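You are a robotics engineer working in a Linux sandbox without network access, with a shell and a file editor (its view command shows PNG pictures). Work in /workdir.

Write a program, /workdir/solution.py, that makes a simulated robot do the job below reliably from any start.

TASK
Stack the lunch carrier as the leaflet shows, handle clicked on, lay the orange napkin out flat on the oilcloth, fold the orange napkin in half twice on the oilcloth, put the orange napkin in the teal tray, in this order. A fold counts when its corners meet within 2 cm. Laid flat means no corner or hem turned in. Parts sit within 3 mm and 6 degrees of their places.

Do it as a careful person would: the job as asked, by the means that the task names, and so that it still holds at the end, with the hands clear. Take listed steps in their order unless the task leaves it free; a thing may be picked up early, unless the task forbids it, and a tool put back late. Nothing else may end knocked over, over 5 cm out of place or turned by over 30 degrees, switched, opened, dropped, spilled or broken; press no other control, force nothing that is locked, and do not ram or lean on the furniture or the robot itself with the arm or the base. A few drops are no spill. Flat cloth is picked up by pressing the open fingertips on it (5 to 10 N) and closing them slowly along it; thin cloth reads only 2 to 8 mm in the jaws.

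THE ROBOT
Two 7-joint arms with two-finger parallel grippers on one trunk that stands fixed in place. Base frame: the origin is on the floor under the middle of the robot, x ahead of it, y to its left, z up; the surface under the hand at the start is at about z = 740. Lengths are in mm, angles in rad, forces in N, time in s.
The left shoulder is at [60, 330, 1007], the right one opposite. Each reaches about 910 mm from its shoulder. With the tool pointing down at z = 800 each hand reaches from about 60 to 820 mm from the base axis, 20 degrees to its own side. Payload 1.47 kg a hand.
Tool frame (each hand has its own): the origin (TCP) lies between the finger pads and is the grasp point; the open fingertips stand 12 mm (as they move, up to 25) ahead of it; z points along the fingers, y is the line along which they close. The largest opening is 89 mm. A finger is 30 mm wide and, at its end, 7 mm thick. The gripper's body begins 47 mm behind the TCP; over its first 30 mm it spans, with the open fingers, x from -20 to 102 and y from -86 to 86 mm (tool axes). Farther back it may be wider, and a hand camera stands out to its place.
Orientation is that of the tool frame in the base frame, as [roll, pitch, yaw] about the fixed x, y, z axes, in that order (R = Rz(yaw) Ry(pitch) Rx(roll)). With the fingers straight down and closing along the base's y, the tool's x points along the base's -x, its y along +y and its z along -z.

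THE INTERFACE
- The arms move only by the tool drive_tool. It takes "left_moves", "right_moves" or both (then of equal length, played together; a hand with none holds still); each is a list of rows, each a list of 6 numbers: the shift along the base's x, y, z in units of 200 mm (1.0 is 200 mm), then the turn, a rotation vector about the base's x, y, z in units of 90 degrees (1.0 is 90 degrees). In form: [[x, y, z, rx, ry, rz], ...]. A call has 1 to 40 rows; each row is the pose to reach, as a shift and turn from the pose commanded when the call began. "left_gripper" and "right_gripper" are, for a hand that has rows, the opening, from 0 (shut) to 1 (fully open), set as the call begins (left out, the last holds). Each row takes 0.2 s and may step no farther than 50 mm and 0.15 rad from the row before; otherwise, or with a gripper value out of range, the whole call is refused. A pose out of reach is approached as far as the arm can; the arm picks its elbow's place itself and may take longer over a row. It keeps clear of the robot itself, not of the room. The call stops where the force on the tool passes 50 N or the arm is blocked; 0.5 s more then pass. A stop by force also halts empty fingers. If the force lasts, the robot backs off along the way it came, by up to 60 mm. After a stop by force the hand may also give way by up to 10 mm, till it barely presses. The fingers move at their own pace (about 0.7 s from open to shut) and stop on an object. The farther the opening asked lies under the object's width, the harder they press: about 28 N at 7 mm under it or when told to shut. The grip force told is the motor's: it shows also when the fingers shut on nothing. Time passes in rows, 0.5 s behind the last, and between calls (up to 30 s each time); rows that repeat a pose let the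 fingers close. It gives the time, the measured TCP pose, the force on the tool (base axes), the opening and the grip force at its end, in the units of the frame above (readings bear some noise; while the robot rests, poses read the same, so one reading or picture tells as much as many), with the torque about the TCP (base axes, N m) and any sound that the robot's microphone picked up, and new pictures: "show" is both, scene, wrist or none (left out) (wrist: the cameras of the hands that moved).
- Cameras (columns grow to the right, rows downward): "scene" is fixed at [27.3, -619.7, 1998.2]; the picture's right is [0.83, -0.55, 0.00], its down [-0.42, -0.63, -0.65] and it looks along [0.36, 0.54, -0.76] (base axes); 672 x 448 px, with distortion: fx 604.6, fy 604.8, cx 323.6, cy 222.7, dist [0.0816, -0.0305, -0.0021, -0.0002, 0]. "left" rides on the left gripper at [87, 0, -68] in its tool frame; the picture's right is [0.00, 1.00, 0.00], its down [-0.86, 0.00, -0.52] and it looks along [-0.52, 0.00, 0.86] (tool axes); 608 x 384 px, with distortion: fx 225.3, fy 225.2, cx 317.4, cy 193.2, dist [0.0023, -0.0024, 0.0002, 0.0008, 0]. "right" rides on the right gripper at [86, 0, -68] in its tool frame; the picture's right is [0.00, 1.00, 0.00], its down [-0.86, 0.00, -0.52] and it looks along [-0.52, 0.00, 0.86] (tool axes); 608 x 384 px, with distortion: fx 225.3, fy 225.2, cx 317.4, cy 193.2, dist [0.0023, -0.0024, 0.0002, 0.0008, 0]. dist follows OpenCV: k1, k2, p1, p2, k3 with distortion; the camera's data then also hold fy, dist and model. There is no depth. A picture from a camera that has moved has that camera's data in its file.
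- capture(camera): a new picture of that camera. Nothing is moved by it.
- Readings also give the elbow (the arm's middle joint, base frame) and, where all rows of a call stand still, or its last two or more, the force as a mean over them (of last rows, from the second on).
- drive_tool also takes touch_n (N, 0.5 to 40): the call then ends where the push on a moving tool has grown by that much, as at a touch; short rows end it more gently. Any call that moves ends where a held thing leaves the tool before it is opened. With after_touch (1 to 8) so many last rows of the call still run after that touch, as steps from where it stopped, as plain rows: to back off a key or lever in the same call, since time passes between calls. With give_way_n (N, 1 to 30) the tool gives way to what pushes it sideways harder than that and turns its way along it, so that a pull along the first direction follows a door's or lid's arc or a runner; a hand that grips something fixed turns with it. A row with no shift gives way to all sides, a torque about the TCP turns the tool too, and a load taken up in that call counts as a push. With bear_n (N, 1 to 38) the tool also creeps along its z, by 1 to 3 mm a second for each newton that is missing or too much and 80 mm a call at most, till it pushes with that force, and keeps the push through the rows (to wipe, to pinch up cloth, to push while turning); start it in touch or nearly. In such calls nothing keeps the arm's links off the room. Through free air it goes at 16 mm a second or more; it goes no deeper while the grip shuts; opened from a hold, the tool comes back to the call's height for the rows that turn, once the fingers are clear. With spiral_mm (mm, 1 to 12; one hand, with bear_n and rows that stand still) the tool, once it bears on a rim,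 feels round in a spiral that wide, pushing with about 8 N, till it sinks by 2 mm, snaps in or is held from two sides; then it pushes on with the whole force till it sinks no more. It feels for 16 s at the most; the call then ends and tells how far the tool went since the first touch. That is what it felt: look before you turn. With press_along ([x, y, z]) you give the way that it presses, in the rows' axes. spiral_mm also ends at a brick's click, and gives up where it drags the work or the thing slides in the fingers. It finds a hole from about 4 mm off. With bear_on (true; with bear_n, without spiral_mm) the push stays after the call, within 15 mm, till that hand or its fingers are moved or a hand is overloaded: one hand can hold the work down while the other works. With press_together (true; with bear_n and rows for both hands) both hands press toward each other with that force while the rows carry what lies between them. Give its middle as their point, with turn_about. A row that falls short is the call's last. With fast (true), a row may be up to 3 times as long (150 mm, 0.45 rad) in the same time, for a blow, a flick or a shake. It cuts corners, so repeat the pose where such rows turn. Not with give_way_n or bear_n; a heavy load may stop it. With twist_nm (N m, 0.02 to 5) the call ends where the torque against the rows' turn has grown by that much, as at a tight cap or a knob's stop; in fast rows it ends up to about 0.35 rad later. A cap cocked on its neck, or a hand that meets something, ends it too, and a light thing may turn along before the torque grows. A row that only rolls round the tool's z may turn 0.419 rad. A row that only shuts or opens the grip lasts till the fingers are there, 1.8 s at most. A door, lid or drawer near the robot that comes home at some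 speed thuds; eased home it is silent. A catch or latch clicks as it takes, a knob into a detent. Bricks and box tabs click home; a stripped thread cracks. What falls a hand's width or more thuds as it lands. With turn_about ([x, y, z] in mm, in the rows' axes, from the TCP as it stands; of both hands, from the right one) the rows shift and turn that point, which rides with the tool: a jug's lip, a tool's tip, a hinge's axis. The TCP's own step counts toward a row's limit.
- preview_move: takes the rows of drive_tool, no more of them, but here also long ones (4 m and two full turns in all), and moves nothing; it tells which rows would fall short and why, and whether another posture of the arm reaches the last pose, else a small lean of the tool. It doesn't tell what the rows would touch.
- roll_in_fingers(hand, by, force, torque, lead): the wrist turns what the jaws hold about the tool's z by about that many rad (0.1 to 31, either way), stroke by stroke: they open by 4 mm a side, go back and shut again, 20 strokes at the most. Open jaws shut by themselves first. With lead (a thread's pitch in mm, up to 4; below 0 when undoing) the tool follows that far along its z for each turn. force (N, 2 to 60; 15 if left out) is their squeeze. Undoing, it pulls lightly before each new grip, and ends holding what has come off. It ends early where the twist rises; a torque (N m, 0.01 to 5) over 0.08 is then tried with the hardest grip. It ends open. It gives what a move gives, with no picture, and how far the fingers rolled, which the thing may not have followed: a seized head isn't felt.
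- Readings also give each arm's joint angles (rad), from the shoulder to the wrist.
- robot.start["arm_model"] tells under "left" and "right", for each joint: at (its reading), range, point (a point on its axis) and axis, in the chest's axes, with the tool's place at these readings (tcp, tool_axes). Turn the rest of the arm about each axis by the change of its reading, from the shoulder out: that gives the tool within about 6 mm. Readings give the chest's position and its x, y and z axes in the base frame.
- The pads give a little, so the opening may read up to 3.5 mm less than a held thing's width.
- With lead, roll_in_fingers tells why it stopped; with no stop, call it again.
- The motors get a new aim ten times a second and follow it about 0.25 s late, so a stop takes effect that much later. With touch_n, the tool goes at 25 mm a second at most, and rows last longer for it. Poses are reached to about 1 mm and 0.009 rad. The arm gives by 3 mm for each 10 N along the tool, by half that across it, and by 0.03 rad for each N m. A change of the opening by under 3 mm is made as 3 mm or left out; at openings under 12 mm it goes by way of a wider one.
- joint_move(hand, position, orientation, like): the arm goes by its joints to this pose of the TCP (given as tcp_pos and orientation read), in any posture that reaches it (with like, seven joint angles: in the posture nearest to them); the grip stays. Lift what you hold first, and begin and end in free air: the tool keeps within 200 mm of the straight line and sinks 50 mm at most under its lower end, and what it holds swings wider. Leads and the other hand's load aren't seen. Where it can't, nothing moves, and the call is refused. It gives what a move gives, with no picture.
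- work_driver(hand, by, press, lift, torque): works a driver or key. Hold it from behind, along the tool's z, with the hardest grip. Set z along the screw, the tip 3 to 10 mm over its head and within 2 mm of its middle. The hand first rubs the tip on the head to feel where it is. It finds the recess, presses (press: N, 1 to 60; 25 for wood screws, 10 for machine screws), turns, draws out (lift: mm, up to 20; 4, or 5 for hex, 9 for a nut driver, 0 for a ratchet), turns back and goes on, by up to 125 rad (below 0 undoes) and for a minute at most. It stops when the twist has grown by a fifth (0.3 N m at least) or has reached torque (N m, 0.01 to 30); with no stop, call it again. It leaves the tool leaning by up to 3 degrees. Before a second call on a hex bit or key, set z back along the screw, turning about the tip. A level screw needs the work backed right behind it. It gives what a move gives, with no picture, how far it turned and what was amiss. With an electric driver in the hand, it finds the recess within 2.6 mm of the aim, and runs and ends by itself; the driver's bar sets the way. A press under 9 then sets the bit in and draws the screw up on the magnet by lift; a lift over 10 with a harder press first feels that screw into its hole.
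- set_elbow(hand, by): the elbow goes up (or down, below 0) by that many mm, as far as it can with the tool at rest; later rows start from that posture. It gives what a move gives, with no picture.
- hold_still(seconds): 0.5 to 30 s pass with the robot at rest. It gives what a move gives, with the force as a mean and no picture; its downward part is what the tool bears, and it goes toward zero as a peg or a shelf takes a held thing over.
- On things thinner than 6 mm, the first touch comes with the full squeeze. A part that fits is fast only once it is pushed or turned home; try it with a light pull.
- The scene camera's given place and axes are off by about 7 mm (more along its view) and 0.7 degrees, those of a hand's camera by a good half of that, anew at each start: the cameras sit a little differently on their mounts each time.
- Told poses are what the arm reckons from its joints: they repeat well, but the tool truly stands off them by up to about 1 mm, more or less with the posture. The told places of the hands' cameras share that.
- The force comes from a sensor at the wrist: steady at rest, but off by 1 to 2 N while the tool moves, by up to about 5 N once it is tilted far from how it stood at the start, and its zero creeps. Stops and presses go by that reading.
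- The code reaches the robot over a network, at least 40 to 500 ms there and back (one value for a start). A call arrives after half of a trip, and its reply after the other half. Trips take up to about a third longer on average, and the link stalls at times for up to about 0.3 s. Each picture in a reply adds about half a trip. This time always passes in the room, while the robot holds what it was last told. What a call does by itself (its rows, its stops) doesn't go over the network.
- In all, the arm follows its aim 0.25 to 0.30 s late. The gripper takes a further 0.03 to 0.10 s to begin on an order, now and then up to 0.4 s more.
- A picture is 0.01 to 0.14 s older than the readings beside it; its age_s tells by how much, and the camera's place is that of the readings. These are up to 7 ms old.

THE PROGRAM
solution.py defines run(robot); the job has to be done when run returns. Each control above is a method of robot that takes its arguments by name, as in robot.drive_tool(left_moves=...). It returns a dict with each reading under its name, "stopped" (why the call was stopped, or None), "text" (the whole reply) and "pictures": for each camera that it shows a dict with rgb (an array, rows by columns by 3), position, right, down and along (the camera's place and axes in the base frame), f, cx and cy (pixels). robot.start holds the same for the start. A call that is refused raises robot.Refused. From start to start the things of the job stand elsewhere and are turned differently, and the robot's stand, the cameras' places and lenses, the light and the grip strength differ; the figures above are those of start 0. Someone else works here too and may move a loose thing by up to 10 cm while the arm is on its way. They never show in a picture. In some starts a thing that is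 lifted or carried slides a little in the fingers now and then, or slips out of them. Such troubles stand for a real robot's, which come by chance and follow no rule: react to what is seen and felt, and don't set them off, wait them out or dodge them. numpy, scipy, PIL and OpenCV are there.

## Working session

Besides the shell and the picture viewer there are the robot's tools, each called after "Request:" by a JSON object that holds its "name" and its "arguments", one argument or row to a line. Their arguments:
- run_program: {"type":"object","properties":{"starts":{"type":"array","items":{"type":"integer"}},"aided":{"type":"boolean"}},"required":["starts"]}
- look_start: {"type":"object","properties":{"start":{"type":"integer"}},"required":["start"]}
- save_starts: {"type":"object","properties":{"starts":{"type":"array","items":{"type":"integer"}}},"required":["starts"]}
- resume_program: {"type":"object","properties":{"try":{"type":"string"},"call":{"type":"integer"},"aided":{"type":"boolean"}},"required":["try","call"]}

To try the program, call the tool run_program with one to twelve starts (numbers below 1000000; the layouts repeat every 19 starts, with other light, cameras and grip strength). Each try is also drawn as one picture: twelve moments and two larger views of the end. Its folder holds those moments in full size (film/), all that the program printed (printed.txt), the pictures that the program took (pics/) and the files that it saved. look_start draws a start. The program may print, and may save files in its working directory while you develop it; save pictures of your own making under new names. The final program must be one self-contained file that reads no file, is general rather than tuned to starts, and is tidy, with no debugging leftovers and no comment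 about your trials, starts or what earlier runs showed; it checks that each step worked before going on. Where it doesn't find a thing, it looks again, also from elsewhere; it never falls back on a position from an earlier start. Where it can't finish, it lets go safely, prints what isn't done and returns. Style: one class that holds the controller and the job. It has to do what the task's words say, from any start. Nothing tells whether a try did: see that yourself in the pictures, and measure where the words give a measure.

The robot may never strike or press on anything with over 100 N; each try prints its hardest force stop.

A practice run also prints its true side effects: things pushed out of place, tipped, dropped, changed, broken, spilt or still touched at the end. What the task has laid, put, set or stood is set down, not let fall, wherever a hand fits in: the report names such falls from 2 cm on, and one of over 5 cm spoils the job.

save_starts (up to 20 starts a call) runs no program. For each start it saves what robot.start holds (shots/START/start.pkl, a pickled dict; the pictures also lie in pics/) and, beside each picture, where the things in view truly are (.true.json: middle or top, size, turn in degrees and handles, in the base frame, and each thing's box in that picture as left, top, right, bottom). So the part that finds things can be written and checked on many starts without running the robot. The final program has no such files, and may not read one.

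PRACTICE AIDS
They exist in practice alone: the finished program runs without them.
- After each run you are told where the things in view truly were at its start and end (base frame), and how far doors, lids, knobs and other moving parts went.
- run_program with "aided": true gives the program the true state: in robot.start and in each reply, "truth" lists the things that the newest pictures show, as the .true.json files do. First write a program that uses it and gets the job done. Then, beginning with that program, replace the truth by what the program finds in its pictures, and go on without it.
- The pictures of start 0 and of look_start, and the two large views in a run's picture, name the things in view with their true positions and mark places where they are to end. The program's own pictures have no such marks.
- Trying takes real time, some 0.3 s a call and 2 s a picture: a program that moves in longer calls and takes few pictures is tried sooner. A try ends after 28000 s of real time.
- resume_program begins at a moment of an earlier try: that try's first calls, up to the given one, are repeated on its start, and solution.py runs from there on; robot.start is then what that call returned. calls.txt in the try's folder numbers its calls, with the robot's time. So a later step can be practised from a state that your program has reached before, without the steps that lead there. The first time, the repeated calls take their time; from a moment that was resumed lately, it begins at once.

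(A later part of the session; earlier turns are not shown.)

```bash
cd /workdir && cat src/10_motion.py src/20_camera.py
```

```text
    # ---------------------------------------------------------------- moving the arms

    def pose(self, hand):
        return (vec(*self.state[hand + "_tcp_pos"]),
                Rotation.from_euler("xyz", self.state[hand + "_orientation"]).as_matrix())

    def gap(self, hand):
        return self.state[hand + "_finger_gap"]

    def force(self, hand):
        return vec(*self.state[hand + "_ft_force"])

    @staticmethod
    def tip_length(gap):
        """How far the fingertips stand ahead of the TCP at this opening."""
        return np.sqrt(55.0 ** 2 - (gap / 2 - 9) ** 2) - 30

    @staticmethod
    def lean_and_twist(rotation):
        """Split a tool rotation into a lean from straight down (rotation vector) and a twist, in rad."""
        axis = np.cross(-UP, rotation[:, 2])
        lean = unit(axis) * np.arctan2(norm(axis), -rotation[2, 2])
        rest = Rotation.from_rotvec(-lean).as_matrix() @ rotation @ DOWN
        return lean, np.arctan2(rest[1, 0], rest[0, 0])

    @staticmethod
    def wrist(hand, pose):
        """Where the forearm ends when the tool has this pose."""
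        along = pose[1][:, 2]
        flange = pose[0] - TOOL_LENGTH * along
        back = SHOULDER[hand] - flange
        return flange + WRIST_OFFSET * unit(back - (back @ along) * along)

    def spare_reach(self, hand, pose):
        return ARM_LENGTH - norm(self.wrist(hand, pose) - SHOULDER[hand])

    def spare_twist(self, hand, pose):
        """Roughly how many degrees the last joint stays from its stops at this pose."""
        twist = np.degrees(self.lean_and_twist(pose[1])[1])
        return abs(wrap(twist - heading(pose[0] - SHOULDER[hand])))

    def tracks(self, goals, step):
        """Cut the hands' lists of poses into rows, turning each wrist the way that its last joint allows."""
        legs = {}
        for hand, poses in goals.items():
            position, rotation = self.pose(hand)
            lean, twist = self.lean_and_twist(rotation)
            last_joint = self.state[hand + "_joint angles"][6] * (1 if hand == RIGHT else -1)
            middle = twist + last_joint - np.radians(heading(position - SHOULDER[hand]))
            legs[hand] = [np.r_[position, lean, twist]]
            for position, rotation in poses:
                lean, new = self.lean_and_twist(rotation)
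                near = twist + wrap(new - twist, 2 * np.pi)
                centre = middle + np.radians(heading(position - SHOULDER[hand]))
                twist = near if abs(near - twist) < 0.3 else centre + wrap(new - centre, 2 * np.pi)
                legs[hand].append(np.r_[position, lean, twist])
        rows = {hand: [] for hand in goals}
        for k in range(len(next(iter(goals.values())))):
            changes = {hand: leg[k + 1] - leg[k] for hand, leg in legs.items()}
            count = int(max(max(norm(d[:3]) / step, (norm(d[3:6]) + abs(d[6])) / 0.13) for d in changes.values())) + 1
            for hand, change in changes.items():
                for q in legs[hand][k] + np.arange(1, count + 1)[:, None] / count * change:
                    rotation = Rotation.from_rotvec(q[3:6]) * Rotation.from_rotvec(q[6] * UP)
                    rows[hand].append((q[:3], rotation.as_matrix() @ DOWN))
        return rows

    def commanded(self, hand):
        """The pose that the next rows will count from."""
        return self.aim[hand] if hand in self.aim and self.error(hand, self.aim[hand]) < 3 else self.pose(hand)

    def drive(self, **arguments):
        reply = self.robot.drive_tool(**arguments)
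        self.state.update(reply)
        if reply["stopped"] or "bear_n" in arguments:
            self.aim.clear()
        return reply["stopped"]

    def move_both(self, goals, gaps=None, step=45.0, rest=0, **options):
        """Lead the hands through their poses together; returns why the motion stopped early, or None."""
        tracks = {hand: rows + rows[-1:] * rest for hand, rows in self.tracks(goals, step).items()}
        origin = {hand: self.commanded(hand) for hand in goals}
        arguments = {hand + "_gripper": float(np.clip(gap / FULL_GAP, 0, 1)) for hand, gap in (gaps or {}).items()}
        while any(tracks.values()):
            rows = {hand: np.array([np.r_[(p - origin[hand][0]) / 200,
                                          Rotation.from_matrix(r @ origin[hand][1].T).as_rotvec() / (np.pi / 2)]
                                    for p, r in track[:40]]) for hand, track in tracks.items()}
            count = min(int(np.cumprod(norm(r[:, 3:]) < 1.6).sum()) for r in rows.values())
            stopped = self.drive(**{hand + "_moves": r[:count].tolist() for hand, r in rows.items()},
                                 **arguments, **options)
            if stopped:
                return stopped
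            origin = {hand: track[count - 1] for hand, track in tracks.items()}
            self.aim.update(origin)
            tracks = {hand: track[count:] for hand, track in tracks.items()}
        return None

    def move(self, hand, *poses, gap=None, **options):
        return self.move_both({hand: poses}, None if gap is None else {hand: gap}, **options)

    def shift(self, hand, by, **options):
        return self.move(hand, shifted(self.pose(hand), by), **options)

    def set_gap(self, hand, gap, rows=1, **options):
        return self.drive(**{hand + "_moves": [[0.0] * 6] * rows, hand + "_gripper": gap / FULL_GAP}, **options)

    def error(self, hand, pose):
        """Distance from a pose, with each degree counted as 2 mm."""
        here = self.pose(hand)
        return max(norm(here[0] - pose[0]), 2 * angle_between(here[1], pose[1]))

    def settle(self, hand, pose, tolerance=1.0):
        """Close in on a pose in free air."""
        for _ in range(3):
            if self.error(hand, pose) < tolerance:
                break
            self.move(hand, pose, step=20, rest=1)

    def within_reach(self, hand, pose):
        """The pose, drawn toward the shoulder as far as the arm needs."""
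        inward = unit(at_height(SHOULDER[hand] - pose[0], 0))
        for _ in range(60):
            if self.spare_reach(hand, pose) > 6:
                break
            pose = shifted(pose, 4 * inward)
        return pose

    def column(self, hand, pose, height):
        """Poses that rise from a pose to a height, as steeply as the arm's reach allows."""
        levels = np.linspace(pose[0][2], height, int(max(height - pose[0][2], 0) / 43) + 2)[1:]
        return [self.within_reach(hand, (at_height(pose[0], z), pose[1])) for z in levels if z > pose[0][2] + 1]

    def go(self, hand, *poses, **options):
        """Move through free air; anything that stops the arm is an error."""
        stopped = self.move(hand, *poses, **options)
        if stopped:
            raise RuntimeError(f"the {hand} arm was stopped: {stopped}")

    def travel(self, hand, pose, height=SAFE_HEIGHT, **options):
        """Go to a pose by way of a height that clears everything on the table."""
        self.go(hand, *self.column(hand, self.pose(hand), height), *self.column(hand, pose, height)[::-1], pose,
                rest=2, **options)
        if self.error(hand, pose) > 8:
            self.rearrange(hand, pose)

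    def rearrange(self, hand, pose):
        """Let the arm take another posture for a pose in free air that it fell short of."""
        try:
            self.state.update(self.robot.joint_move(
                hand=hand, position=pose[0].tolist(), orientation=Rotation.from_matrix(pose[1]).as_euler("xyz").tolist()))
        except self.robot.Refused as reason:
            raise RuntimeError(f"the {hand} arm can't reach its goal: {reason}") from None

    def park(self, hand):
        side = np.sign(SHOULDER[hand][1])
        self.travel(hand, (vec(420, 480 * side, SAFE_HEIGHT + 20), facing(180)))

    # ---------------------------------------------------------------- pictures

    def make_view(self, hand, picture):
        left, _, right = np.linalg.svd(np.column_stack([picture["right"], picture["down"], picture["along"]]))
        told = vec(*picture["position"]), left @ right
        view = SimpleNamespace(
            hand=hand, told=told, pose=nudged(told, self.mount[hand]), tool=self.pose(hand), gap=self.gap(hand),
            image=cv2.GaussianBlur(picture["rgb"].astype(np.float32), (0, 0), 0.7), dist=vec(*picture["dist"]),
            matrix=np.array([[picture["f"], 0, picture["cx"]], [0, picture["fy"], picture["cy"]], [0, 0, 1.0]]))
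        view.free = self.beside_fingers(view)
        return view

    def look(self, hand):
        return self.make_view(hand, self.robot.capture(camera=hand)["pictures"][hand])

    def lookout(self, hand, target, height, rotation):
        """Tool pose at a height from which the hand's camera looks at a target, as nearly as the arm can."""
        eye, along = rotation @ CAMERA_PLACE, rotation @ CAMERA_ALONG
        return self.within_reach(hand, (target + along * (height + eye[2] - target[2]) / along[2] - eye, rotation))

    def look_at(self, hand, target, height, rotation, **options):
        self.travel(hand, self.lookout(hand, target, height, rotation), **options)
        return self.look(hand)

    @staticmethod
    def project(view, points):
        q = (points - view.pose[0]) @ view.pose[1]
        x, y = (np.clip(q[..., k] / np.maximum(q[..., 2], 1e-3), -2.5, 2.5) for k in (0, 1))
        k1, k2, p1, p2 = view.dist[:4]
        r2 = x * x + y * y
        radial = 1 + k1 * r2 + k2 * r2 * r2
        bent = np.stack([x * radial + 2 * p1 * x * y + p2 * (r2 + 2 * x * x),
                         y * radial + 2 * p2 * x * y + p1 * (r2 + 2 * y * y)], -1)
        return bent * np.diag(view.matrix)[:2] + view.matrix[:2, 2]

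    @staticmethod
    def rays(view, pixels):
        flat = cv2.undistortPoints(np.asarray(pixels, float).reshape(-1, 1, 2), view.matrix, view.dist)[:, 0]
        return unit(np.column_stack([flat, np.ones(len(flat))]) @ view.pose[1].T)

    def on_level(self, view, pixels, z):
        rays = self.rays(view, pixels)
        return view.pose[0] + rays * ((z - view.pose[0][2]) / np.minimum(rays[:, 2:], -1e-3))

    @staticmethod
    def pick(image, pixels):
        """Values of an image at pixels of any array shape; zero outside it."""
        flat = pixels.reshape(-1, 2).astype(np.float32)
        padded = np.pad(flat, ((0, -len(flat) % 256), (0, 0))).reshape(-1, 256, 2)
        values = cv2.remap(image, padded, None, cv2.INTER_LINEAR).reshape(-1, *image.shape[2:])
        return values[:len(flat)].reshape(pixels.shape[:-1] + image.shape[2:])

    def colours(self, view, points):
        """The colours seen toward points, and which of these are in the picture and clear of the fingers."""
        pixels = self.project(view, points)
        return self.pick(view.image, pixels), self.pick(view.free, pixels) > 0.99

    def gripper_boxes(self, gap):
        """Rough boxes round the fingers and their links, as (x, y, z) ranges in the tool frame."""
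        tip, inner = self.tip_length(gap), gap / 2
        boxes = [((-45, 45), (-55, 55), (-240, -88))]
        for side in (1, -1):
            boxes += [((-16, 16), (side * inner, side * (inner + 8)), (tip - 22, tip)),
                      ((-16, 16), (side * inner, side * (inner + 14)), (tip - 45, tip - 22)),
                      ((-20, 20), (side * (inner - 4), side * (inner + 24)), (tip - 62, tip - 45)),
                      ((-20, 20), (0, side * (inner + 42)), (-88, tip - 62))]
        return boxes

    def beside_fingers(self, view):
        """Mask of the part of a hand's picture that its own gripper leaves free."""
        free = np.ones(view.image.shape[:2], np.uint8)
        for box in self.gripper_boxes(view.gap)[1:] + [((-37, 37), (-40, 40), (-80, -76))]:
            corners = self.project(view, apply(view.tool, box_corners(*box)))
            cv2.fillConvexPoly(free, cv2.convexHull(corners.astype(np.int32)), 0)
        free[-30:] = 0
        return cv2.erode(free, np.ones((7, 7), np.uint8), borderValue=0).astype(np.float32)

    @staticmethod
    def tints(colours):
        """Log ratios of red and of blue to green, and log brightness."""
        log = np.log(colours + 8)
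        return log[..., 0] - log[..., 1], log[..., 2] - log[..., 1], log[..., 1]

    def top_view(self, view, z):
        """A level over the table as a grid of spots 2 mm apart, their colours and which of them are in view."""
        spots = grid(np.arange(280, 900, 2), np.arange(-460, 800, 2), z)
        return (spots, *self.colours(view, spots))

    @staticmethod
    def blobs(mask, least):
        """The connected patches of a mask with at least so many cells, the largest first."""
        labels = ndimage.label(ndimage.binary_opening(mask))[0]
        sizes = np.bincount(labels.ravel())
        return [labels == k for k in np.argsort(-sizes) if k and sizes[k] >= least]

    # ---------------------------------------------------------------- the oilcloth, and the cameras' mounts

    def yellow(self, colours):
        red, blue, light = self.tints(colours)
        return (red > -0.12) & (red < 0.26) & (blue < -0.55 - red) & (light > 4.0)

    def find_dots(self, view):
        """Centres of the oilcloth's dots in a picture."""
        ground = cv2.medianBlur(view.image.astype(np.uint8), 13).astype(np.float32)
        red, blue, _ = self.tints(ground)
        inside = ndimage.binary_erosion((abs(red - 0.07) < 0.22) & (blue < -0.4) & (view.free > 0), iterations=6)
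        rise = view.image[..., 2] - ground[..., 2]
        dots = []
        for v, u in zip(*np.nonzero(inside & (rise > 12) & (rise == ndimage.maximum_filter(rise, 9)))):
            patch = rise[v - 6:v + 7, u - 6:u + 7] - 0.4 * rise[v, u]
            labels = ndimage.label(patch > 0)[0]
            blob = labels == labels[6, 6]
            if blob[1:-1, 1:-1].sum() == blob.sum():
                dots.append(vec(u - 6, v - 6) + ndimage.center_of_mass(blob * patch)[::-1])
        return np.array(dots)

    def camera_from_dots(self, view):
        """The camera's pose in the frame of the dot lattice, and the cells of the dots; None if they are too few."""
        dots = self.find_dots(view)
        if len(dots) < 20:
            return None
        spots = self.on_level(view, dots, TABLE)
        links = (spots[:, None] - spots[None]).reshape(-1, 3)
        links = links[abs(norm(links) - DOT_PITCH.mean()) < 5]
        angle = np.degrees(np.angle(np.sum((links[:, 0] + 1j * links[:, 1]) ** 4))) / 4
        results = []
        for yaw in (angle, angle + 90):
            seed = spots[np.argmin(norm(spots - np.median(spots, 0)))]
            trial = SimpleNamespace(**vars(view))
            trial.pose = chain(inverse((seed, turn(UP, yaw))), view.pose)
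            for radius, tolerance in ((100, 9), (150, 6), (400, 5), (400, 1.5)):
                flat = self.on_level(trial, dots, 0)[:, :2]
                cells = np.round(flat / DOT_PITCH)
                good = (norm(flat) < radius) & (norm(flat - cells * DOT_PITCH) < tolerance)
                if good.sum() < 8:
                    break
                points, start = np.column_stack([cells * DOT_PITCH, 0 * cells[:, 0]])[good], trial.pose

                def misfit(change):
                    trial.pose = nudged(start, change)
                    return (self.project(trial, points) - dots[good]).ravel()

                fit = least_squares(misfit, np.zeros(6), loss="cauchy", f_scale=0.4, x_scale="jac")
                trial.pose = nudged(start, fit.x)
            else:
                results.append((np.median(abs(fit.fun)) * len(dots) / good.sum(), good.sum(), trial.pose, cells[good]))
        best = min(results, key=lambda result: result[0], default=None)
        return best[2:] if best and best[0] < 0.4 and best[1] >= 18 else None

    def solve_mounts(self, sightings):
        """Fit both cameras' mounting errors and the oilcloth's pose to (view, camera pose on the lattice, cells)."""
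        def lattice(view, seen, mount):
            return chain(nudged(view.told, mount), inverse(seen))

        def mounts(x):
            return {LEFT: x[:6], RIGHT: x[6:12]}

        def misfit(x):
            errors = [x[:12] / np.tile([10, 10, 10, 0.03, 0.03, 0.03], 2)]
            for view, seen, _ in sightings:
                eye = nudged(view.told, mounts(x)[view.hand])
                tilt = Rotation.from_matrix(turn(UP, -x[14]) @ eye[1] @ seen[1].T)
                half_turn = turn(UP, 180 * round(tilt.magnitude() / np.pi))
                offset = turn(UP, -x[14]) @ (eye[0] - vec(x[12], x[13], TABLE)) - half_turn @ seen[0]
                errors += [np.r_[wrap(offset[:2], DOT_PITCH), offset[2]] / 0.6,
                           (tilt * Rotation.from_matrix(half_turn)).as_rotvec() / 0.001]
            return np.concatenate(errors)

        first = lattice(*sightings[0][:2], np.zeros(6))
        x = np.r_[np.zeros(12), first[0][:2], wrap(heading(first[1][:, 0]), 180)]
        x = least_squares(misfit, x, loss="soft_l1", f_scale=2, x_scale="jac").x
        self.mount = mounts(x)
        frame = vec(x[12], x[13], TABLE), turn(UP, x[14])
        cells = np.vstack([
            np.round(apply(chain(inverse(frame), lattice(view, seen, self.mount[view.hand])),
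                           np.column_stack([own * DOT_PITCH, 0 * own[:, 0]]))[:, :2] / DOT_PITCH)
            for view, seen, own in sightings])
        middle = [max(range(-8, 9), key=lambda k: np.sum(abs(column - k) <= 4)) for column in cells.T]
        self.oilcloth = apply(frame, np.r_[middle * DOT_PITCH, 0]), frame[1]

    def calibrate(self):
        """Find the oilcloth and learn from its dots how the cameras sit on the hands."""
        self.move_both({hand: [(at_height(self.pose(hand)[0], SAFE_HEIGHT + 30), facing(180))] for hand in OTHER},
                       {hand: 0 for hand in OTHER})
        for target in (vec(540, 300, TABLE), vec(540, 100, TABLE), vec(540, 520, TABLE)):
            spots, colours, seen = self.top_view(self.look_at(LEFT, target, 1060, facing(180, 20)), TABLE)
            cloth = self.blobs(self.yellow(colours) & seen, 10000)
            if cloth:
                break
        else:
            raise RuntimeError("the oilcloth wasn't found")
        middle, sightings = spots[cloth[0]].mean(0), []
        for hand, views in CALIBRATION_VIEWS.items():
            for x, y, yaw, pitch in views:
                view = self.look_at(hand, middle + (x, y, 0), SAFE_HEIGHT, facing(yaw, pitch))
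                seen = self.camera_from_dots(view)
                if seen:
                    sightings.append((view, *seen))
                if sum(sighting[0].hand == hand for sighting in sightings) == 3:
                    break
            if hand == LEFT:
                self.park(hand)
        if {sighting[0].hand for sighting in sightings} != {LEFT, RIGHT}:
            raise RuntimeError("the oilcloth's dots couldn't be made out")
        self.solve_mounts(sightings)
```

```bash
cd /workdir && cat src/30_edges.py src/40_parts.py
```

```text
    # ---------------------------------------------------------------- fitting shapes to pictures

    def trace(self, view, pose, shape):
        """Where the camera sees a shape's edges: their points in its frame, pixels, outward normals and visibility."""
        points, tangents, width, height, end = shape.edges[:, :15].reshape(-1, 5, 3).transpose(1, 0, 2)
        eye = apply(inverse(pose), view.pose[0])
        across = np.cross(unit(points - eye), tangents)
        outward = unit(across) * np.where((across * end).sum(1) < 0, -1, 1)[:, None]
        points = points + outward * shape.edges[:, 15:16] + sum(
            half * np.sign((half * outward).sum(1))[:, None] for half in (width, height))
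        pixels, ahead, outside = (self.project(view, apply(pose, points + step)) for step in (0, tangents, outward))
        normals = unit(ahead - pixels)[:, ::-1] * [-1, 1]
        normals *= np.sign((normals * (outside - pixels)).sum(1))[:, None]
        sight = points[:, None] + unit(eye - points)[:, None] * np.arange(4, 200, 6)[:, None]
        hidden = ((norm(sight[..., :2]) < POT_RADIUS + 1) & (sight[..., 2] < shape.body_height)).any(1)
        side_on = ~end.any(1) | (abs((across * end).sum(1)) > 0.6)
        return points, pixels, normals, side_on & ~hidden & (self.pick(view.free, pixels) > 0.99)

    def edge_hits(self, view, pose, shape, span):
        """For each edge sample, the best matching pixel within span of it and how well it matches."""
        points, pixels, normals, seen = self.trace(view, pose, shape)
        offsets = np.arange(-span - 1, span + 1.1, 0.5)
        lines = pixels[:, None] + normals[:, None] * offsets[:, None]
        profiles = sum(self.pick(view.image, lines + normals[:, None, ::-1] * [-k, k]) for k in (-1, 0, 1)) / 3
        slopes = (profiles[:, 2:] - profiles[:, :-2]) / (profiles.mean((1, 2)) + 20)[:, None, None]
        red, blue = (tint[:, 2:] - tint[:, :-2] for tint in self.tints(profiles)[:2])
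        strength = np.choose(shape.edges[:, 16:].astype(int),
                             [norm(slopes) / 1.7, slopes[..., 0], -1.5 * red - 0.7 * blue, red])
        before, peak, after = strength[:, :-2], strength[:, 1:-1], strength[:, 2:]
        merit = np.maximum(peak, 0) * (peak >= before) * (peak >= after)
        best = np.arange(len(merit)), np.argmax(merit * np.exp(-0.7 * (offsets[2:-2] / span) ** 2), 1)
        bend = np.minimum(before + after - 2 * peak, -1e-6)[best]
        offset = offsets[2:-2][best[1]] + 0.25 * np.clip((before - after)[best] / bend, -1, 1)
        return SimpleNamespace(points=points, pixels=pixels + normals * offset[:, None], normals=normals, seen=seen,
                               weight=np.clip((merit[best] - 0.02) / 0.05, 0, 1) * seen)

    def support(self, views, pose, shape, span=1.0):
        """The share of a shape's visible edges that the pictures bear out."""
        hits = [self.edge_hits(view, pose, shape, span) for view in views]
        return sum(hit.weight.sum() for hit in hits) / max(sum(hit.seen.sum() for hit in hits), len(shape.edges) / 4)

    def fit_shape(self, views, pose, shape, freedom=ON_TABLE, spans=(5, 3, 2, 1.5)):
        """Refine a shape's pose; freedom is how far it may be off along and about its own axes."""
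        start, x = pose, np.zeros(6)
        scale = np.r_[freedom[:3], np.radians(freedom[3:])]
        for span in spans:
            hits = [self.edge_hits(view, nudged(start, x * scale), shape, span) for view in views]

            def misfit(trial):
                moved = nudged(start, trial * scale)
                return np.concatenate([((self.project(view, apply(moved, hit.points)) - hit.pixels) * hit.normals).sum(1)
                                       for view, hit in zip(views, hits)])

            for tolerance in (span, span / 2, span / 4):
                errors = misfit(x)
                slopes = np.column_stack([misfit(x + step) - errors for step in 1e-3 * np.eye(6)]) / 1e-3
                weights = np.concatenate([hit.weight for hit in hits]) / (1 + (errors / tolerance) ** 2)
                x = x - np.linalg.solve(slopes.T * weights @ slopes + 2 * np.eye(6), slopes.T * weights @ errors + 2 * x)
        return nudged(start, x * scale)

    def best_turn(self, views, pose, shape, angles):
        """The turn of a shape about its own z axis that the pictures bear out best."""
        poses = [(pose[0], pose[1] @ turn(UP, angle)) for angle in angles]
        scores = [self.support(views, candidate, shape, 1.5) for candidate in poses]
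        return poses[np.argmax(ndimage.uniform_filter1d(scores, 3, mode="nearest"))]

    # ---------------------------------------------------------------- finding the parts

    def tiers(self):
        return min(len(self.stack), 3)

    def shape_of(self, name):
        if name != CARRIER:
            return SHAPES[name]
        level = TIER * (self.tiers() - 1)
        top = disc_edges(level + TIER) if LID in self.stack else rim_edges(level)
        ears = [ear_edges(45.6 + TIER * k) for k in range(1, self.tiers())]
        return shape(top, RODS.edges, SOCKET.edges, *ears, body_height=level + POT_HEIGHT - 2)

    def past_load(self, view):
        """The view without the part of it that the hand's load hides."""
        held = self.held[view.hand]
        if not held:
            return view
        free = np.ones_like(view.free)
        for corners in BULK[held.name]:
            pixels = self.project(view, apply(chain(view.tool, held.pose), corners))
            cv2.fillConvexPoly(free, cv2.convexHull(pixels.astype(np.int32)), 0)
        return SimpleNamespace(**{**vars(view), "free": view.free * cv2.erode(free, np.ones((9, 9)))})

    @staticmethod
    def ring_mean(feature, inner, outer):
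        """Mean of a top view's feature over a ring round each spot."""
        radius = norm(grid(np.arange(-70, 71, 2), np.arange(-70, 71, 2), 0))
        ring = (radius >= inner) & (radius <= outer)
        return cv2.filter2D(feature.astype(np.float32), -1, ring / ring.sum(), borderType=cv2.BORDER_CONSTANT)

    @staticmethod
    def peaks(spots, score, least):
        cells = (score > least) & (score == ndimage.maximum_filter(score, 25))
        return spots[cells][np.argsort(-score[cells])][:6]

    def spot_rim(self, view, name, foot):
        """An open pot standing at a height, found by its dark rim and told from the others by what is in it."""
        spots, colours, seen = self.top_view(view, foot + 52)
        light = np.log(colours[..., 0] + 8)
        groove = np.clip((ndimage.grey_closing(light, 7) - light) / 0.3, 0, 1) * seen
        score = (self.ring_mean(groove, 52, 55) - self.ring_mean(groove, 60, 64) / 2) / np.maximum(
            self.ring_mean(seen, 52, 55), 0.6)
        for centre in self.peaks(spots, score, 0.35):
            food = seen & (norm(spots - centre) < 25)
            if food.sum() < 40:
                continue
            red, blue, _ = self.tints(np.median(colours[food], 0))
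            if name == (YELLOW if red < 0.16 else RED if red + blue > 0.2 else CARRIER):
                pose = self.fit_shape([view], (at_height(centre, foot), np.eye(3)), RIM)
                if self.support([view], pose, RIM) > 0.6:
                    return pose
        return None

    def spot_lid(self, view, foot=TABLE):
        spots, colours, seen = self.top_view(view, foot + 8)
        red, blue, light = self.tints(colours)
        pale = (abs(red) < 0.14) & (blue > -0.32) & (light > 4.3) & seen
        share = [self.ring_mean(pale, *ring) / np.maximum(self.ring_mean(seen, *ring), 0.5)
                 for ring in ((34, 52), (60, 68))]
        for centre in self.peaks(spots, share[0] - share[1] / 2, 0.6):
            pose = self.fit_shape([view], (at_height(centre, foot), np.eye(3)), DISC, spans=(8, 5, 3, 2))
            knob, visible = self.colours(view, apply(pose, 28 * UP))
            dark = visible and knob[1] < 0.65 * np.median(colours[seen & (norm(spots - centre) < 45), 1])
            if dark and min(self.support([view], pose, DISC), self.support([view], pose, KNOB, 2.5)) > 0.6:
                return pose
        return None

    def spot_pot(self, view, name):
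        pose = self.spot_rim(view, name, TABLE)
        return pose and self.best_turn([view], pose, EARS, np.arange(0, 180, 1.5))

    def spot_carrier(self, view):
        level = TIER * (self.tiers() - 1)
        if LID in self.stack:
            top = self.spot_lid(view, TABLE + level + TIER)
        else:
            top = self.spot_rim(view, self.stack[-1], TABLE + level)
        if not top:
            return None
        known = self.parts.get(CARRIER, top)[1]
        whole = self.shape_of(CARRIER)
        pose = self.best_turn([view], (at_height(top[0], TABLE), known), whole, np.arange(-90, 90, 1.5))
        pose = self.fit_shape([view], pose, whole, spans=(3, 2))
        if self.edge_hits(view, pose, shape(RODS.edges, body_height=whole.body_height), 1).weight.sum() < 35:
            return None
        sides = [pose, (pose[0], pose[1] @ turn(UP, 180))]
        marks = [self.socket_mark(view, side, whole.body_height) for side in sides]
        if CARRIER in self.parts or max(marks) > 0.25:
            return sides[int(marks[1] > marks[0] + 0.25)]
        return None

    def strips(self, view, z, matches, length):
        """Middle and heading of each narrow patch of about this length whose tints match."""
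        spots, colours, seen = self.top_view(view, z)
        red, blue, _ = self.tints(colours)
        wood = seen & (red > 0.08) & (red < 0.36) & (blue > -0.62) & (blue < -0.28)
        if not wood.any():
            return
        for blob in self.blobs(matches(red - np.median(red[wood]), blue - np.median(blue[wood])) & seen, length):
            points = spots[blob] - spots[blob].mean(0)
            along, across = np.linalg.svd(points, full_matrices=False)[2][:2]
            ends = np.percentile(points @ along, (0, 100))
            if 0.9 < np.ptp(ends) / length < 1.25 and np.ptp(points @ across) < 40:
                yield spots[blob].mean(0) + along * ends.mean(), heading(along)

    def spot_handle(self, view):
        """The handle, standing on its caps or lying on either side."""
        def reddish(red, blue):
            return (red > 0.06) & (red < 0.42) & (red + blue > 0.12)

        for middle, yaw in self.strips(view, TABLE + 18, reddish, 154):
            options = []
            for roll, height in ((0, 22), (90, 9), (-90, 9)):
                rotation = turn(UP, yaw) @ turn(X, roll)
                pose = at_height(middle, TABLE + height) - 22 * rotation[:, 2], rotation
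                pose = self.fit_shape([view], pose, BAR, self.lying(pose), (8, 5, 3, 2))
                caps = self.colours(view, apply(pose, box_corners((-71, -65, 65, 71), [0], (4, 7, 10))) + 5 * UP)
                red, blue, _ = self.tints(caps[0])
                shine = np.mean((red < 0.15) & (blue > -0.3) & caps[1]) if roll else 0.45
                if self.support([view], pose, BAR, 1.5) > 0.55:
                    options.append((shine, roll, pose))
            if options:
                return max(options)[2]
        return None

    def spot_spoon(self, view):
        for middle, yaw in self.strips(view, TABLE + 6, lambda red, blue: (red < -0.4) & (blue < 0.1), 86):
            for along in (toward(yaw), -toward(yaw)):
                pose = at_height(middle - 43 * along, TABLE + 6), axes(along, np.cross(UP, along))
                bowl, seen = self.colours(view, apply(pose, box_corners((-9, 9), [0], (116, 128, 140))))
                red, blue, _ = self.tints(bowl)
                if np.mean((abs(red) < 0.15) & (blue > -0.3) & seen) > 0.6:
                    return self.fit_shape([view], pose, SHAPES[SPOON], self.lying(pose))
        return None

    @staticmethod
    def lying(pose):
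        """How far a part that rests on the table in this pose may be off, along and about its own axes."""
        upright = abs(pose[1][2]) > 0.7
        return np.r_[np.where(upright, 0.3, 20), np.where(upright, 10, 0.02)]

    def socket_mark(self, view, pose, body_height):
        """How clearly the socket's dark mouth shows where a pose of the carrier has it."""
        hits = self.edge_hits(view, pose, shape(SOCKET.edges, body_height=body_height), 1.5)
        return np.quantile(hits.weight, 0.3)

    def spot(self, name, view):
        """Look for a part anywhere in a picture and note its pose; returns whether it was found."""
        finders = {CARRIER: self.spot_carrier, LID: self.spot_lid, HANDLE: self.spot_handle, SPOON: self.spot_spoon}
        pose = finders[name](view) if name in finders else self.spot_pot(view, name)
        if pose:
            self.parts[name] = self.fit_shape([view], pose, self.shape_of(name), self.lying(pose), (3, 2, 1.5))
        return bool(pose)

    def track(self, name, view, least=0.58):
        """Refine a part's pose from a picture; returns whether it is still about where it was."""
        view, outline = self.past_load(view), self.shape_of(name)
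        pose = self.fit_shape([view], self.parts[name], outline, np.minimum(self.lying(self.parts[name]), 2))
        there = self.support([view], pose, outline) > least
        if there:
            self.parts[name] = pose
        return there

    def search(self, name, hand=RIGHT):
        """Look for a part where it was last seen, then all over the table."""
        self.clear_for(hand)
        targets = [(at_height(self.parts[name][0], TABLE), yaw) for yaw in (180, 110)] if name in self.parts else []
        for target, yaw in targets + [(vec(x, y, TABLE), yaw) for x, y, yaw in SEARCH_VIEWS]:
            if self.spot(name, self.look_at(hand, target, 1040, facing(yaw if hand == RIGHT else -yaw, 20), gap=0)):
                return
        raise RuntimeError(f"the {name} wasn't found")
```

```bash
cd /workdir && cat src/50_carrier.py dev.py build.py sub.py off.py lg
```

```text
    # ---------------------------------------------------------------- picking and placing

    def posts(self, without=None):
        """What stands on the table, as rows of x, y, radius and top of upright cylinders."""
        rows = []
        for name, pose in self.parts.items():
            if name == CARRIER:
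                top = POT_HEIGHT + TIER * (self.tiers() - 1)
                own = [(0, 0, POT_RADIUS, top + 8 * (LID in self.stack)), (0, SOCKET_OFFSET, 10, SOCKET_HEIGHT)]
                own += [(x, 0, *size) for x in (ROD_OFFSET, -ROD_OFFSET) for size in ((3, ROD_HEIGHT), (15, top - 8))]
            elif name in (RED, YELLOW):
                own = [(x, 0, 14, 46) for x in (ROD_OFFSET, -ROD_OFFSET)]
                own += [(0, 0, POT_RADIUS, POT_HEIGHT)] * (name != without)
            else:
                continue
            rows += [(*apply(pose, (x, y, 0))[:2], radius, TABLE + top) for x, y, radius, top in own]
        return np.array(rows)

    def clearance(self, pose, gap, posts):
        """Least distance between the gripper at a pose and the posts."""
        boxes = self.gripper_boxes(gap) + [((70, 103), (-16, 16), (-88, -47)), ((30, 90), (-12, 12), (-130, -80))]
        points = np.vstack([box_corners(*(np.linspace(*span, 4) for span in box)) for box in boxes])
        points = apply(pose, points)[:, None]
        return np.maximum(norm(points[..., :2] - posts[:, :2]) - posts[:, 2], points[..., 2] - posts[:, 3]).min()

    def ease(self, hand, pose):
        """How comfortably an arm takes a pose; below zero it can't."""
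        return min(self.spare_reach(hand, pose) / 2, (self.spare_twist(hand, pose) - 10) / 2)

    def clear_for(self, hand):
        """Park the other hand if it is over the work."""
        other = OTHER[hand]
        if self.pose(other)[0][1] * np.sign(SHOULDER[other][1]) < 450:
            self.park(other)

    def take(self, name, choose, gap, widths):
        """Pick a part up with the grasp that choose offers; returns the hand that holds it."""
        if name not in self.parts:
            self.search(name)
        for _ in range(5):
            hand, planned = choose(None)
            self.clear_for(hand)
            above = self.within_reach(hand, shifted(planned, 110 * UP))
            self.travel(hand, above, gap=gap)
            view = self.look(hand)
            if not (self.track(name, view, 0.75) or self.spot(name, view)):
                self.search(name, hand)
                continue
            grasp = choose((hand, planned))[1]
            if norm(grasp[0] - planned[0]) < 12 and angle_between(grasp[1], planned[1]) < 10:
                break
        else:
            raise RuntimeError(f"the {name} doesn't stay put")
        found = self.parts.pop(name)
        self.go(hand, self.within_reach(hand, shifted(grasp, 70 * UP)), shifted(grasp, 30 * UP), step=25, rest=1)
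        if self.move(hand, grasp, touch_n=6, rest=1) and self.error(hand, grasp) > 4:
            raise RuntimeError(f"the fingers met something over the {name}")
        self.set_gap(hand, 0, 2)
        if not widths[0] < self.gap(hand) < widths[1]:
            raise RuntimeError(f"the fingers didn't close on the {name}")
        self.held[hand] = SimpleNamespace(name=name, pose=chain(inverse(self.pose(hand)), found), origin=found, gap=gap)
        self.go(hand, shifted(self.pose(hand), 15 * UP), step=8)
        return hand

    def best_grasp(self, name, candidates, gap, planned):
        """Of (grasp, pose at the carrier, merit), the one with most room and reach; a planned one is kept to."""
        posts, options = self.posts(name), []
        for grasp, over, merit in candidates:
            room = self.clearance(grasp, gap, posts) - 2
            for hand in planned[:1] if planned else OTHER:
                ease = max(self.ease(hand, pose) for pose in over)
                margin = min(room, self.ease(hand, grasp), ease, 10)
                bonus = merit + (hand == RIGHT) + min(ease, 40) / 20
                if planned:
                    bonus -= angle_between(grasp[1], planned[1][1]) / 2
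                options.append((margin + bonus, margin, hand, grasp))
        _, margin, hand, grasp = max(options, key=lambda option: option[0])
        if margin < -1 and not planned:
            raise RuntimeError(f"no hand can get at the {name}")
        return hand, grasp

    def gauge(self, hand, view, freedom=IN_PINCH):
        """Measure how the hand's load sits in the fingers."""
        held = self.held[hand]
        outline, best = SHAPES[held.name], (0, None)
        for spans in ((4, 3, 2), (8, 5, 3, 2), (20, 14, 9, 5, 3, 2)):
            pose = self.fit_shape([view], chain(view.tool, held.pose), outline, freedom, spans)
            support = self.support([view], pose, outline, 1.5)
            if support > best[0] + 0.05:
                best = support, pose
        if best[0] < 0.5:
            raise RuntimeError(f"the {held.name} isn't in the fingers as it should be")
        held.pose = chain(inverse(view.tool), best[1])

    def tool_for(self, hand, pose):
        """The tool pose that brings the hand's load to a pose."""
        return chain(pose, inverse(self.held[hand].pose))

    def let_go(self, hand, rise=60):
        self.set_gap(hand, self.held[hand].gap, 2)
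        self.held[hand] = None
        self.go(hand, *self.column(hand, self.pose(hand), self.pose(hand)[0][2] + rise), step=20)

    # ---------------------------------------------------------------- stacking the carrier

    def seat(self, height, angle=0.0):
        """The pose of a part whose foot is at a height over the carrier's, turned by an angle against it."""
        return chain(self.parts[CARRIER], (height * UP, turn(UP, angle)))

    def line_up(self, hand, angles, freedom=IN_PINCH):
        """Hold the load over the carrier and measure both; returns the angle at which it is to go on."""
        for _ in range(3):
            overs = {angle: self.tool_for(hand, self.seat(ROD_HEIGHT + 12, angle)) for angle in angles}
            angle = max(overs, key=lambda a: min(self.ease(hand, shifted(overs[a], -20 * UP)), 25)
                        - angle_between(overs[a][1], self.pose(hand)[1]) / 90)
            self.travel(hand, self.within_reach(hand, overs[angle]))
            view = self.look(hand)
            self.gauge(hand, view, freedom)
            if self.track(CARRIER, view):
                return angle
            self.search(CARRIER, OTHER[hand])
            self.clear_for(hand)
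        raise RuntimeError("the carrier doesn't stay put")

    def lower(self, hand, start, end, angle, force=4):
        """Lower the load from one height over the carrier's foot till it touches; returns how far above end."""
        ready = self.tool_for(hand, self.seat(start, angle))
        if self.pose(hand)[0][2] > ready[0][2] + 20:
            self.go(hand, shifted(ready, 15 * UP), step=20)
        self.go(hand, ready, step=8, rest=2)
        self.settle(hand, ready)
        self.move(hand, self.tool_for(hand, self.seat(end - 6, angle)), touch_n=force, step=8)
        return self.load_height(hand) - end

    def load_height(self, hand):
        return chain(self.pose(hand), self.held[hand].pose)[0][2] - TABLE

    def feel_in(self, hand, force, radius):
        """Let the load, which rests on a rim, feel its way down."""
        self.drive(**{hand + "_moves": [[0.0] * 6] * 2}, bear_n=force, spiral_mm=radius, press_along=[0, 0, -1])

    def pot_grasp(self, name, planned):
        """A pinch on the pot's wall, best at right angles to its ears."""
        candidates = []
        for angle in np.arange(0, 360, 7.5):
            for side in (90, -90):
                local = 52.5 * toward(angle) + (POT_HEIGHT + 5) * UP, facing(angle + side)
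                overs = [chain(self.seat(ROD_HEIGHT - 25, flip), local) for flip in (0, 180)]
                candidates.append((chain(self.parts[name], local), overs, 3 * abs(toward(angle)[1])))
        return self.best_grasp(name, candidates, POT_GAP, planned)

    def stack_pot(self, name):
        hand = self.take(name, lambda planned: self.pot_grasp(name, planned), POT_GAP, (0.5, 10))
        foot = TIER * self.tiers()
        for _ in range(4):
            angle = self.line_up(hand, (0, 180))
            if self.lower(hand, ROD_HEIGHT - 38, foot, angle) < 12 and self.track(CARRIER, self.look(hand)):
                break
        else:
            raise RuntimeError(f"the {name} doesn't go down the rods")
        if self.load_height(hand) > foot + 3:
            self.feel_in(hand, 6, 3)
        self.let_go(hand)
        self.stack.append(name)

    def lid_grasp(self, planned):
        grasps = [(self.parts[LID][0] + 36 * UP, facing(yaw)) for yaw in range(0, 360, 10)]
        overs = [chain(self.seat(ROD_HEIGHT + 48), (0 * UP, facing(yaw))) for yaw in (0, 180)]
        candidates = [(grasp, overs, -angle_between(grasp[1], facing(160)) / 60) for grasp in grasps]
        return self.best_grasp(LID, candidates, 44, planned)

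    def put_lid(self):
        hand = self.take(LID, self.lid_grasp, 44, (14, 26))
        held = self.held[hand]
        held.pose = held.pose[0], held.pose[1] @ turn(UP, heading(held.pose[1][0]))
        angle = self.line_up(hand, (0, 180), (2, 2, 2, 3, 3, 0.01))
        if self.lower(hand, 3 * TIER + 16, 3 * TIER, angle) > 3:
            self.feel_in(hand, 6, 4)
        self.let_go(hand)
        self.stack.append(LID)

    def handle_grasp(self, planned):
        """A standing handle is taken across its middle; a lying one beside it, to clear the lid's knob later."""
        pose, candidates = self.parts[HANDLE], []
        standing = pose[1][2, 2] > 0.7
        for offset in [0] if standing else (-34, 34):
            for flip in (0, 180):
                place = at_height(apply(pose, (offset, 0, 22)), TABLE + (34 if standing else 27))
                grasp = place, facing(heading(pose[1][:, 0]) + flip)
                overs = [chain(self.seat(ROD_HEIGHT, angle), chain(inverse(pose), grasp)) for angle in (0, 180)]
                candidates.append((grasp, overs, -2 * np.sign(offset * grasp[1][:, 0] @ pose[1][:, 0])))
        return self.best_grasp(HANDLE, candidates, 34, planned)

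    def put_handle(self):
        hand = self.take(HANDLE, self.handle_grasp, 34, (10, 22))
        angle = self.line_up(hand, (0, 180), (3, 1, 2, 0.5, 4, 0.5))
        self.lower(hand, ROD_HEIGHT + 6, ROD_HEIGHT - 14, angle)
        self.look(hand)
        self.set_gap(hand, 0, 10, bear_n=30, press_along=[0, 0, -1])
        self.look(hand)
        self.let_go(hand)
        self.stack.append(HANDLE)


# ======================================================== development hooks
import pickle, time, traceback
np.set_printoptions(precision=1, suppress=True, linewidth=170)
class Dev(LunchJob):
    count = 0
    def __init__(self, robot):
        super().__init__(robot); self.logf = open('log.txt', 'w'); self.T = {}; self.calls = 0; self.tag = ''
        self.note_truth(robot.start)
    def note_truth(self, r):
        self.T.update({t['name']: t for t in r.get('truth') or []})
    def log(self, *a):
        print(f"[{self.state['time_s']:.0f}]", *a, file=self.logf, flush=True)
    def memory(self):
        return {k: v for k, v in vars(self).items() if k not in ('robot', 'state', 'logf')}
    def look(self, hand):
        r = self.robot.capture(camera=hand); self.note_truth(r); pic = r['pictures'][hand]
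        who = '/'.join(f.name for f in traceback.extract_stack()[-4:-1])
        pickle.dump(dict(pic=pic, hand=hand, who=who, memory=self.memory(), truth=r.get('truth'), state={k: v for k, v in self.state.items() if k not in ('pictures', 'text', 'truth')}), open(f'shot_{self.count:03d}.pkl', 'wb'))
        self.log(f'LOOK {self.count:03d}', hand, who); self.count += 1
        return self.make_view(hand, pic)
    def scene(self):
        r = self.robot.capture(camera='scene'); self.note_truth(r); return r
    def drive(self, **a):
        s = super().drive(**a); t = self.state
        who = '/'.join([f.name for f in traceback.extract_stack()[:-1] if f.name not in ('move', 'move_both', 'go', 'drive')][-2:])
        for h in (LEFT, RIGHT):
            if h + '_moves' in a:
                self.log(who, h[0], len(a[h + '_moves']), self.pose(h)[0], 'F', self.force(h), 'gap', self.gap(h), {k: v for k, v in a.items() if not k.endswith(('moves', 'gripper'))} or '', 'STOP ' + s.split('hand):')[-1][:60] if s else '', 'j', np.array(t[h + '_joint angles']))
        extra = [l for l in t['text'].splitlines() if not l.startswith(('time_s', 'left_', 'right_', 'chest', 'left joints allow', 'right joints allow', 'stopped in row'))]
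        if extra: self.log('   text:', ' | '.join(extra)[:400])
        return s
    def gauge(self, hand, view, freedom=IN_PINCH):
        h = self.held[hand]; old = h.pose
        try: super().gauge(hand, view, freedom)
        finally:
            d = chain(inverse(old), h.pose); self.log('   gauge', h.name, d[0], np.degrees(Rotation.from_matrix(d[1]).as_rotvec()), 'support %.2f' % self.support([view], chain(view.tool, h.pose), SHAPES[h.name], 2))
    def spot(self, name, view):
        ok = super().spot(name, view); p = self.parts.get(name)
        self.log('   spot', name, ok, *((p[0], '%.1f' % heading(p[1][:, 0]), p[1][:, 2]) if ok else ()))
        return ok
    def tell(self, *names):
        for n in names:
            t = self.T.get(n); print(n, t and (t.get('centre'), t.get('yaw'), t.get('tilt'), t.get('foot_top_z')))
    def track(self, name, view, *a):
        ok = super().track(name, view, *a); p = self.parts[name]; v = self.past_load(view); o = self.shape_of(name)
        self.log('   track', name, ok, p[0], '%.1f' % heading(p[1][:, 0]), 'support %.2f seen %d/%d' % (self.support([v], p, o), self.trace(v, p, o)[3].sum(), len(o.edges)))
        return ok
    def guard(self, *steps):
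        try:
            for step in steps: step()
        except RuntimeError as e:
            print('FAIL', e); self.log('FAIL', e)
import glob,sys
s=''.join(open(f).read() for f in sorted(glob.glob('src/*.py')))
open('job.py','w').write(s)
if len(sys.argv)>1: s+='\n'+open('dev.py').read()+open(sys.argv[1]).read()
open('solution.py','w').write(s)
def sub(p,a,b):
    p='/workdir/src/'+p; s=open(p).read(); assert s.count(a)==1,(p,s.count(a),a); open(p,'w').write(s.replace(a,b))
def method(p,name,new):
    """replace a whole method (with its decorator kept)"""
    import re
    p='/workdir/src/'+p; s=open(p).read(); i=s.index(f'    def {name}(')
    m=re.search(r'\n\n(    (def |@|# --)|\Z)|\n\Z',s[i:]); j=i+m.start()
    open(p,'w').write(s[:i]+new.strip('\n')+s[j:])
from tl import *
import subprocess,types,glob as G
open('job.py','w').write(''.join(open(f).read() for f in sorted(G.glob('src/*.py'))))
from job import *
np.set_printoptions(precision=2,suppress=True,linewidth=170)
def J(): return LunchJob(types.SimpleNamespace(start={}))
def VW(j,s,h):
    j.state.update(s['state']); return j.make_view(h,s['pic'])
def img(v): return np.ascontiguousarray(v.image[:,:,::-1]).clip(0,255).astype(np.uint8)
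def calib(run):
    j=J(); si=[]
    for n in 'calL0 calL1 calL2 calR0 calR1 calR2 survey car red yel'.split():
        v=VW(j,S(run,n),LEFT if 'L' in n else RIGHT); r=j.camera_from_dots(v)
        if r: si.append((v,*r))
    j.solve_mounts(si); j.si=si; return j
import os
def cal(run):
    f=f'tmp/cal_{run}.pkl'
    if not os.path.exists(f):
        j=calib(run); pickle.dump((j.mount,j.oilcloth),open(f,'wb'))
    j=J(); j.mount,j.oilcloth=pickle.load(open(f,'rb')); return j
def over(j,v,pose,sh,half=90,k=3,centre=None,span=1.5):
    _,px,n,seen=j.trace(v,pose,sh); h=j.edge_hits(v,pose,sh,span)
    u=j.project(v,apply(pose,sh.edges[:,:3].mean(0)) if centre is None else centre); u=np.clip(u,0,[608,384]); x0,y0=int(u[0])-half,int(u[1])-half
    im=cv2.copyMakeBorder(img(v),300,300,300,300,0)[y0+300:y0+300+2*half,x0+300:x0+300+2*half]
    im=cv2.resize(im,None,fx=k,fy=k,interpolation=cv2.INTER_CUBIC)
    for p,s,w in zip((px-[x0,y0]+.5)*k-.5,seen,h.weight):
        if s: cv2.circle(im,(int(round(p[0])),int(round(p[1]))),1,(0,255,0) if w>.5 else (255,0,255),-1)
    return im
RUNS=[f'007_start{k}' for k in (4,8,12,13,15,16,25,28)]
def TR(run): return pickle.load(open(f'runs/{run}/truth.pkl','rb'))
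def L(run,n):
    s=pickle.load(open(glob.glob(f'runs/{run}{"" if "_" in run else "*"}/shot_{n:03d}.pkl')[0],'rb')); j=J(); vars(j).update(s['memory']); j.state.update(s['state']); j.shot=s
    return j,j.make_view(s['hand'],s['pic'])
def film(run,ns,cols=3,scale=1,**k):
    ims=[]
    for n in ns:
        j,v=L(run,n); im=bgr(j.shot['pic']); cv2.putText(im,f"{n} {v.hand[0]} {j.shot['who'][-40:]}",(5,378),0,0.5,(0,0,255),1); ims.append(im)
    mont(ims,cols,scale=scale,**k)
#!/bin/bash
# lg run from to
grep -v "text: \(left\|right\) joints allow a turn about the tool's z of: \[[-0-9., ]*\]\( | right joints.*\]\)\?$" runs/$1/log.txt | awk -v a=${2:-0} -v b=${3:-99999} '{t=substr($1,2)+0} t>=a&&t<=b' | sed -e 's/  */ /g' -e 's/\[ /[/g' $( [ -z "$J" ] && echo '-e s/.j.\[[^]]*\]$//' ) | cut -c1-${W:-200}
```

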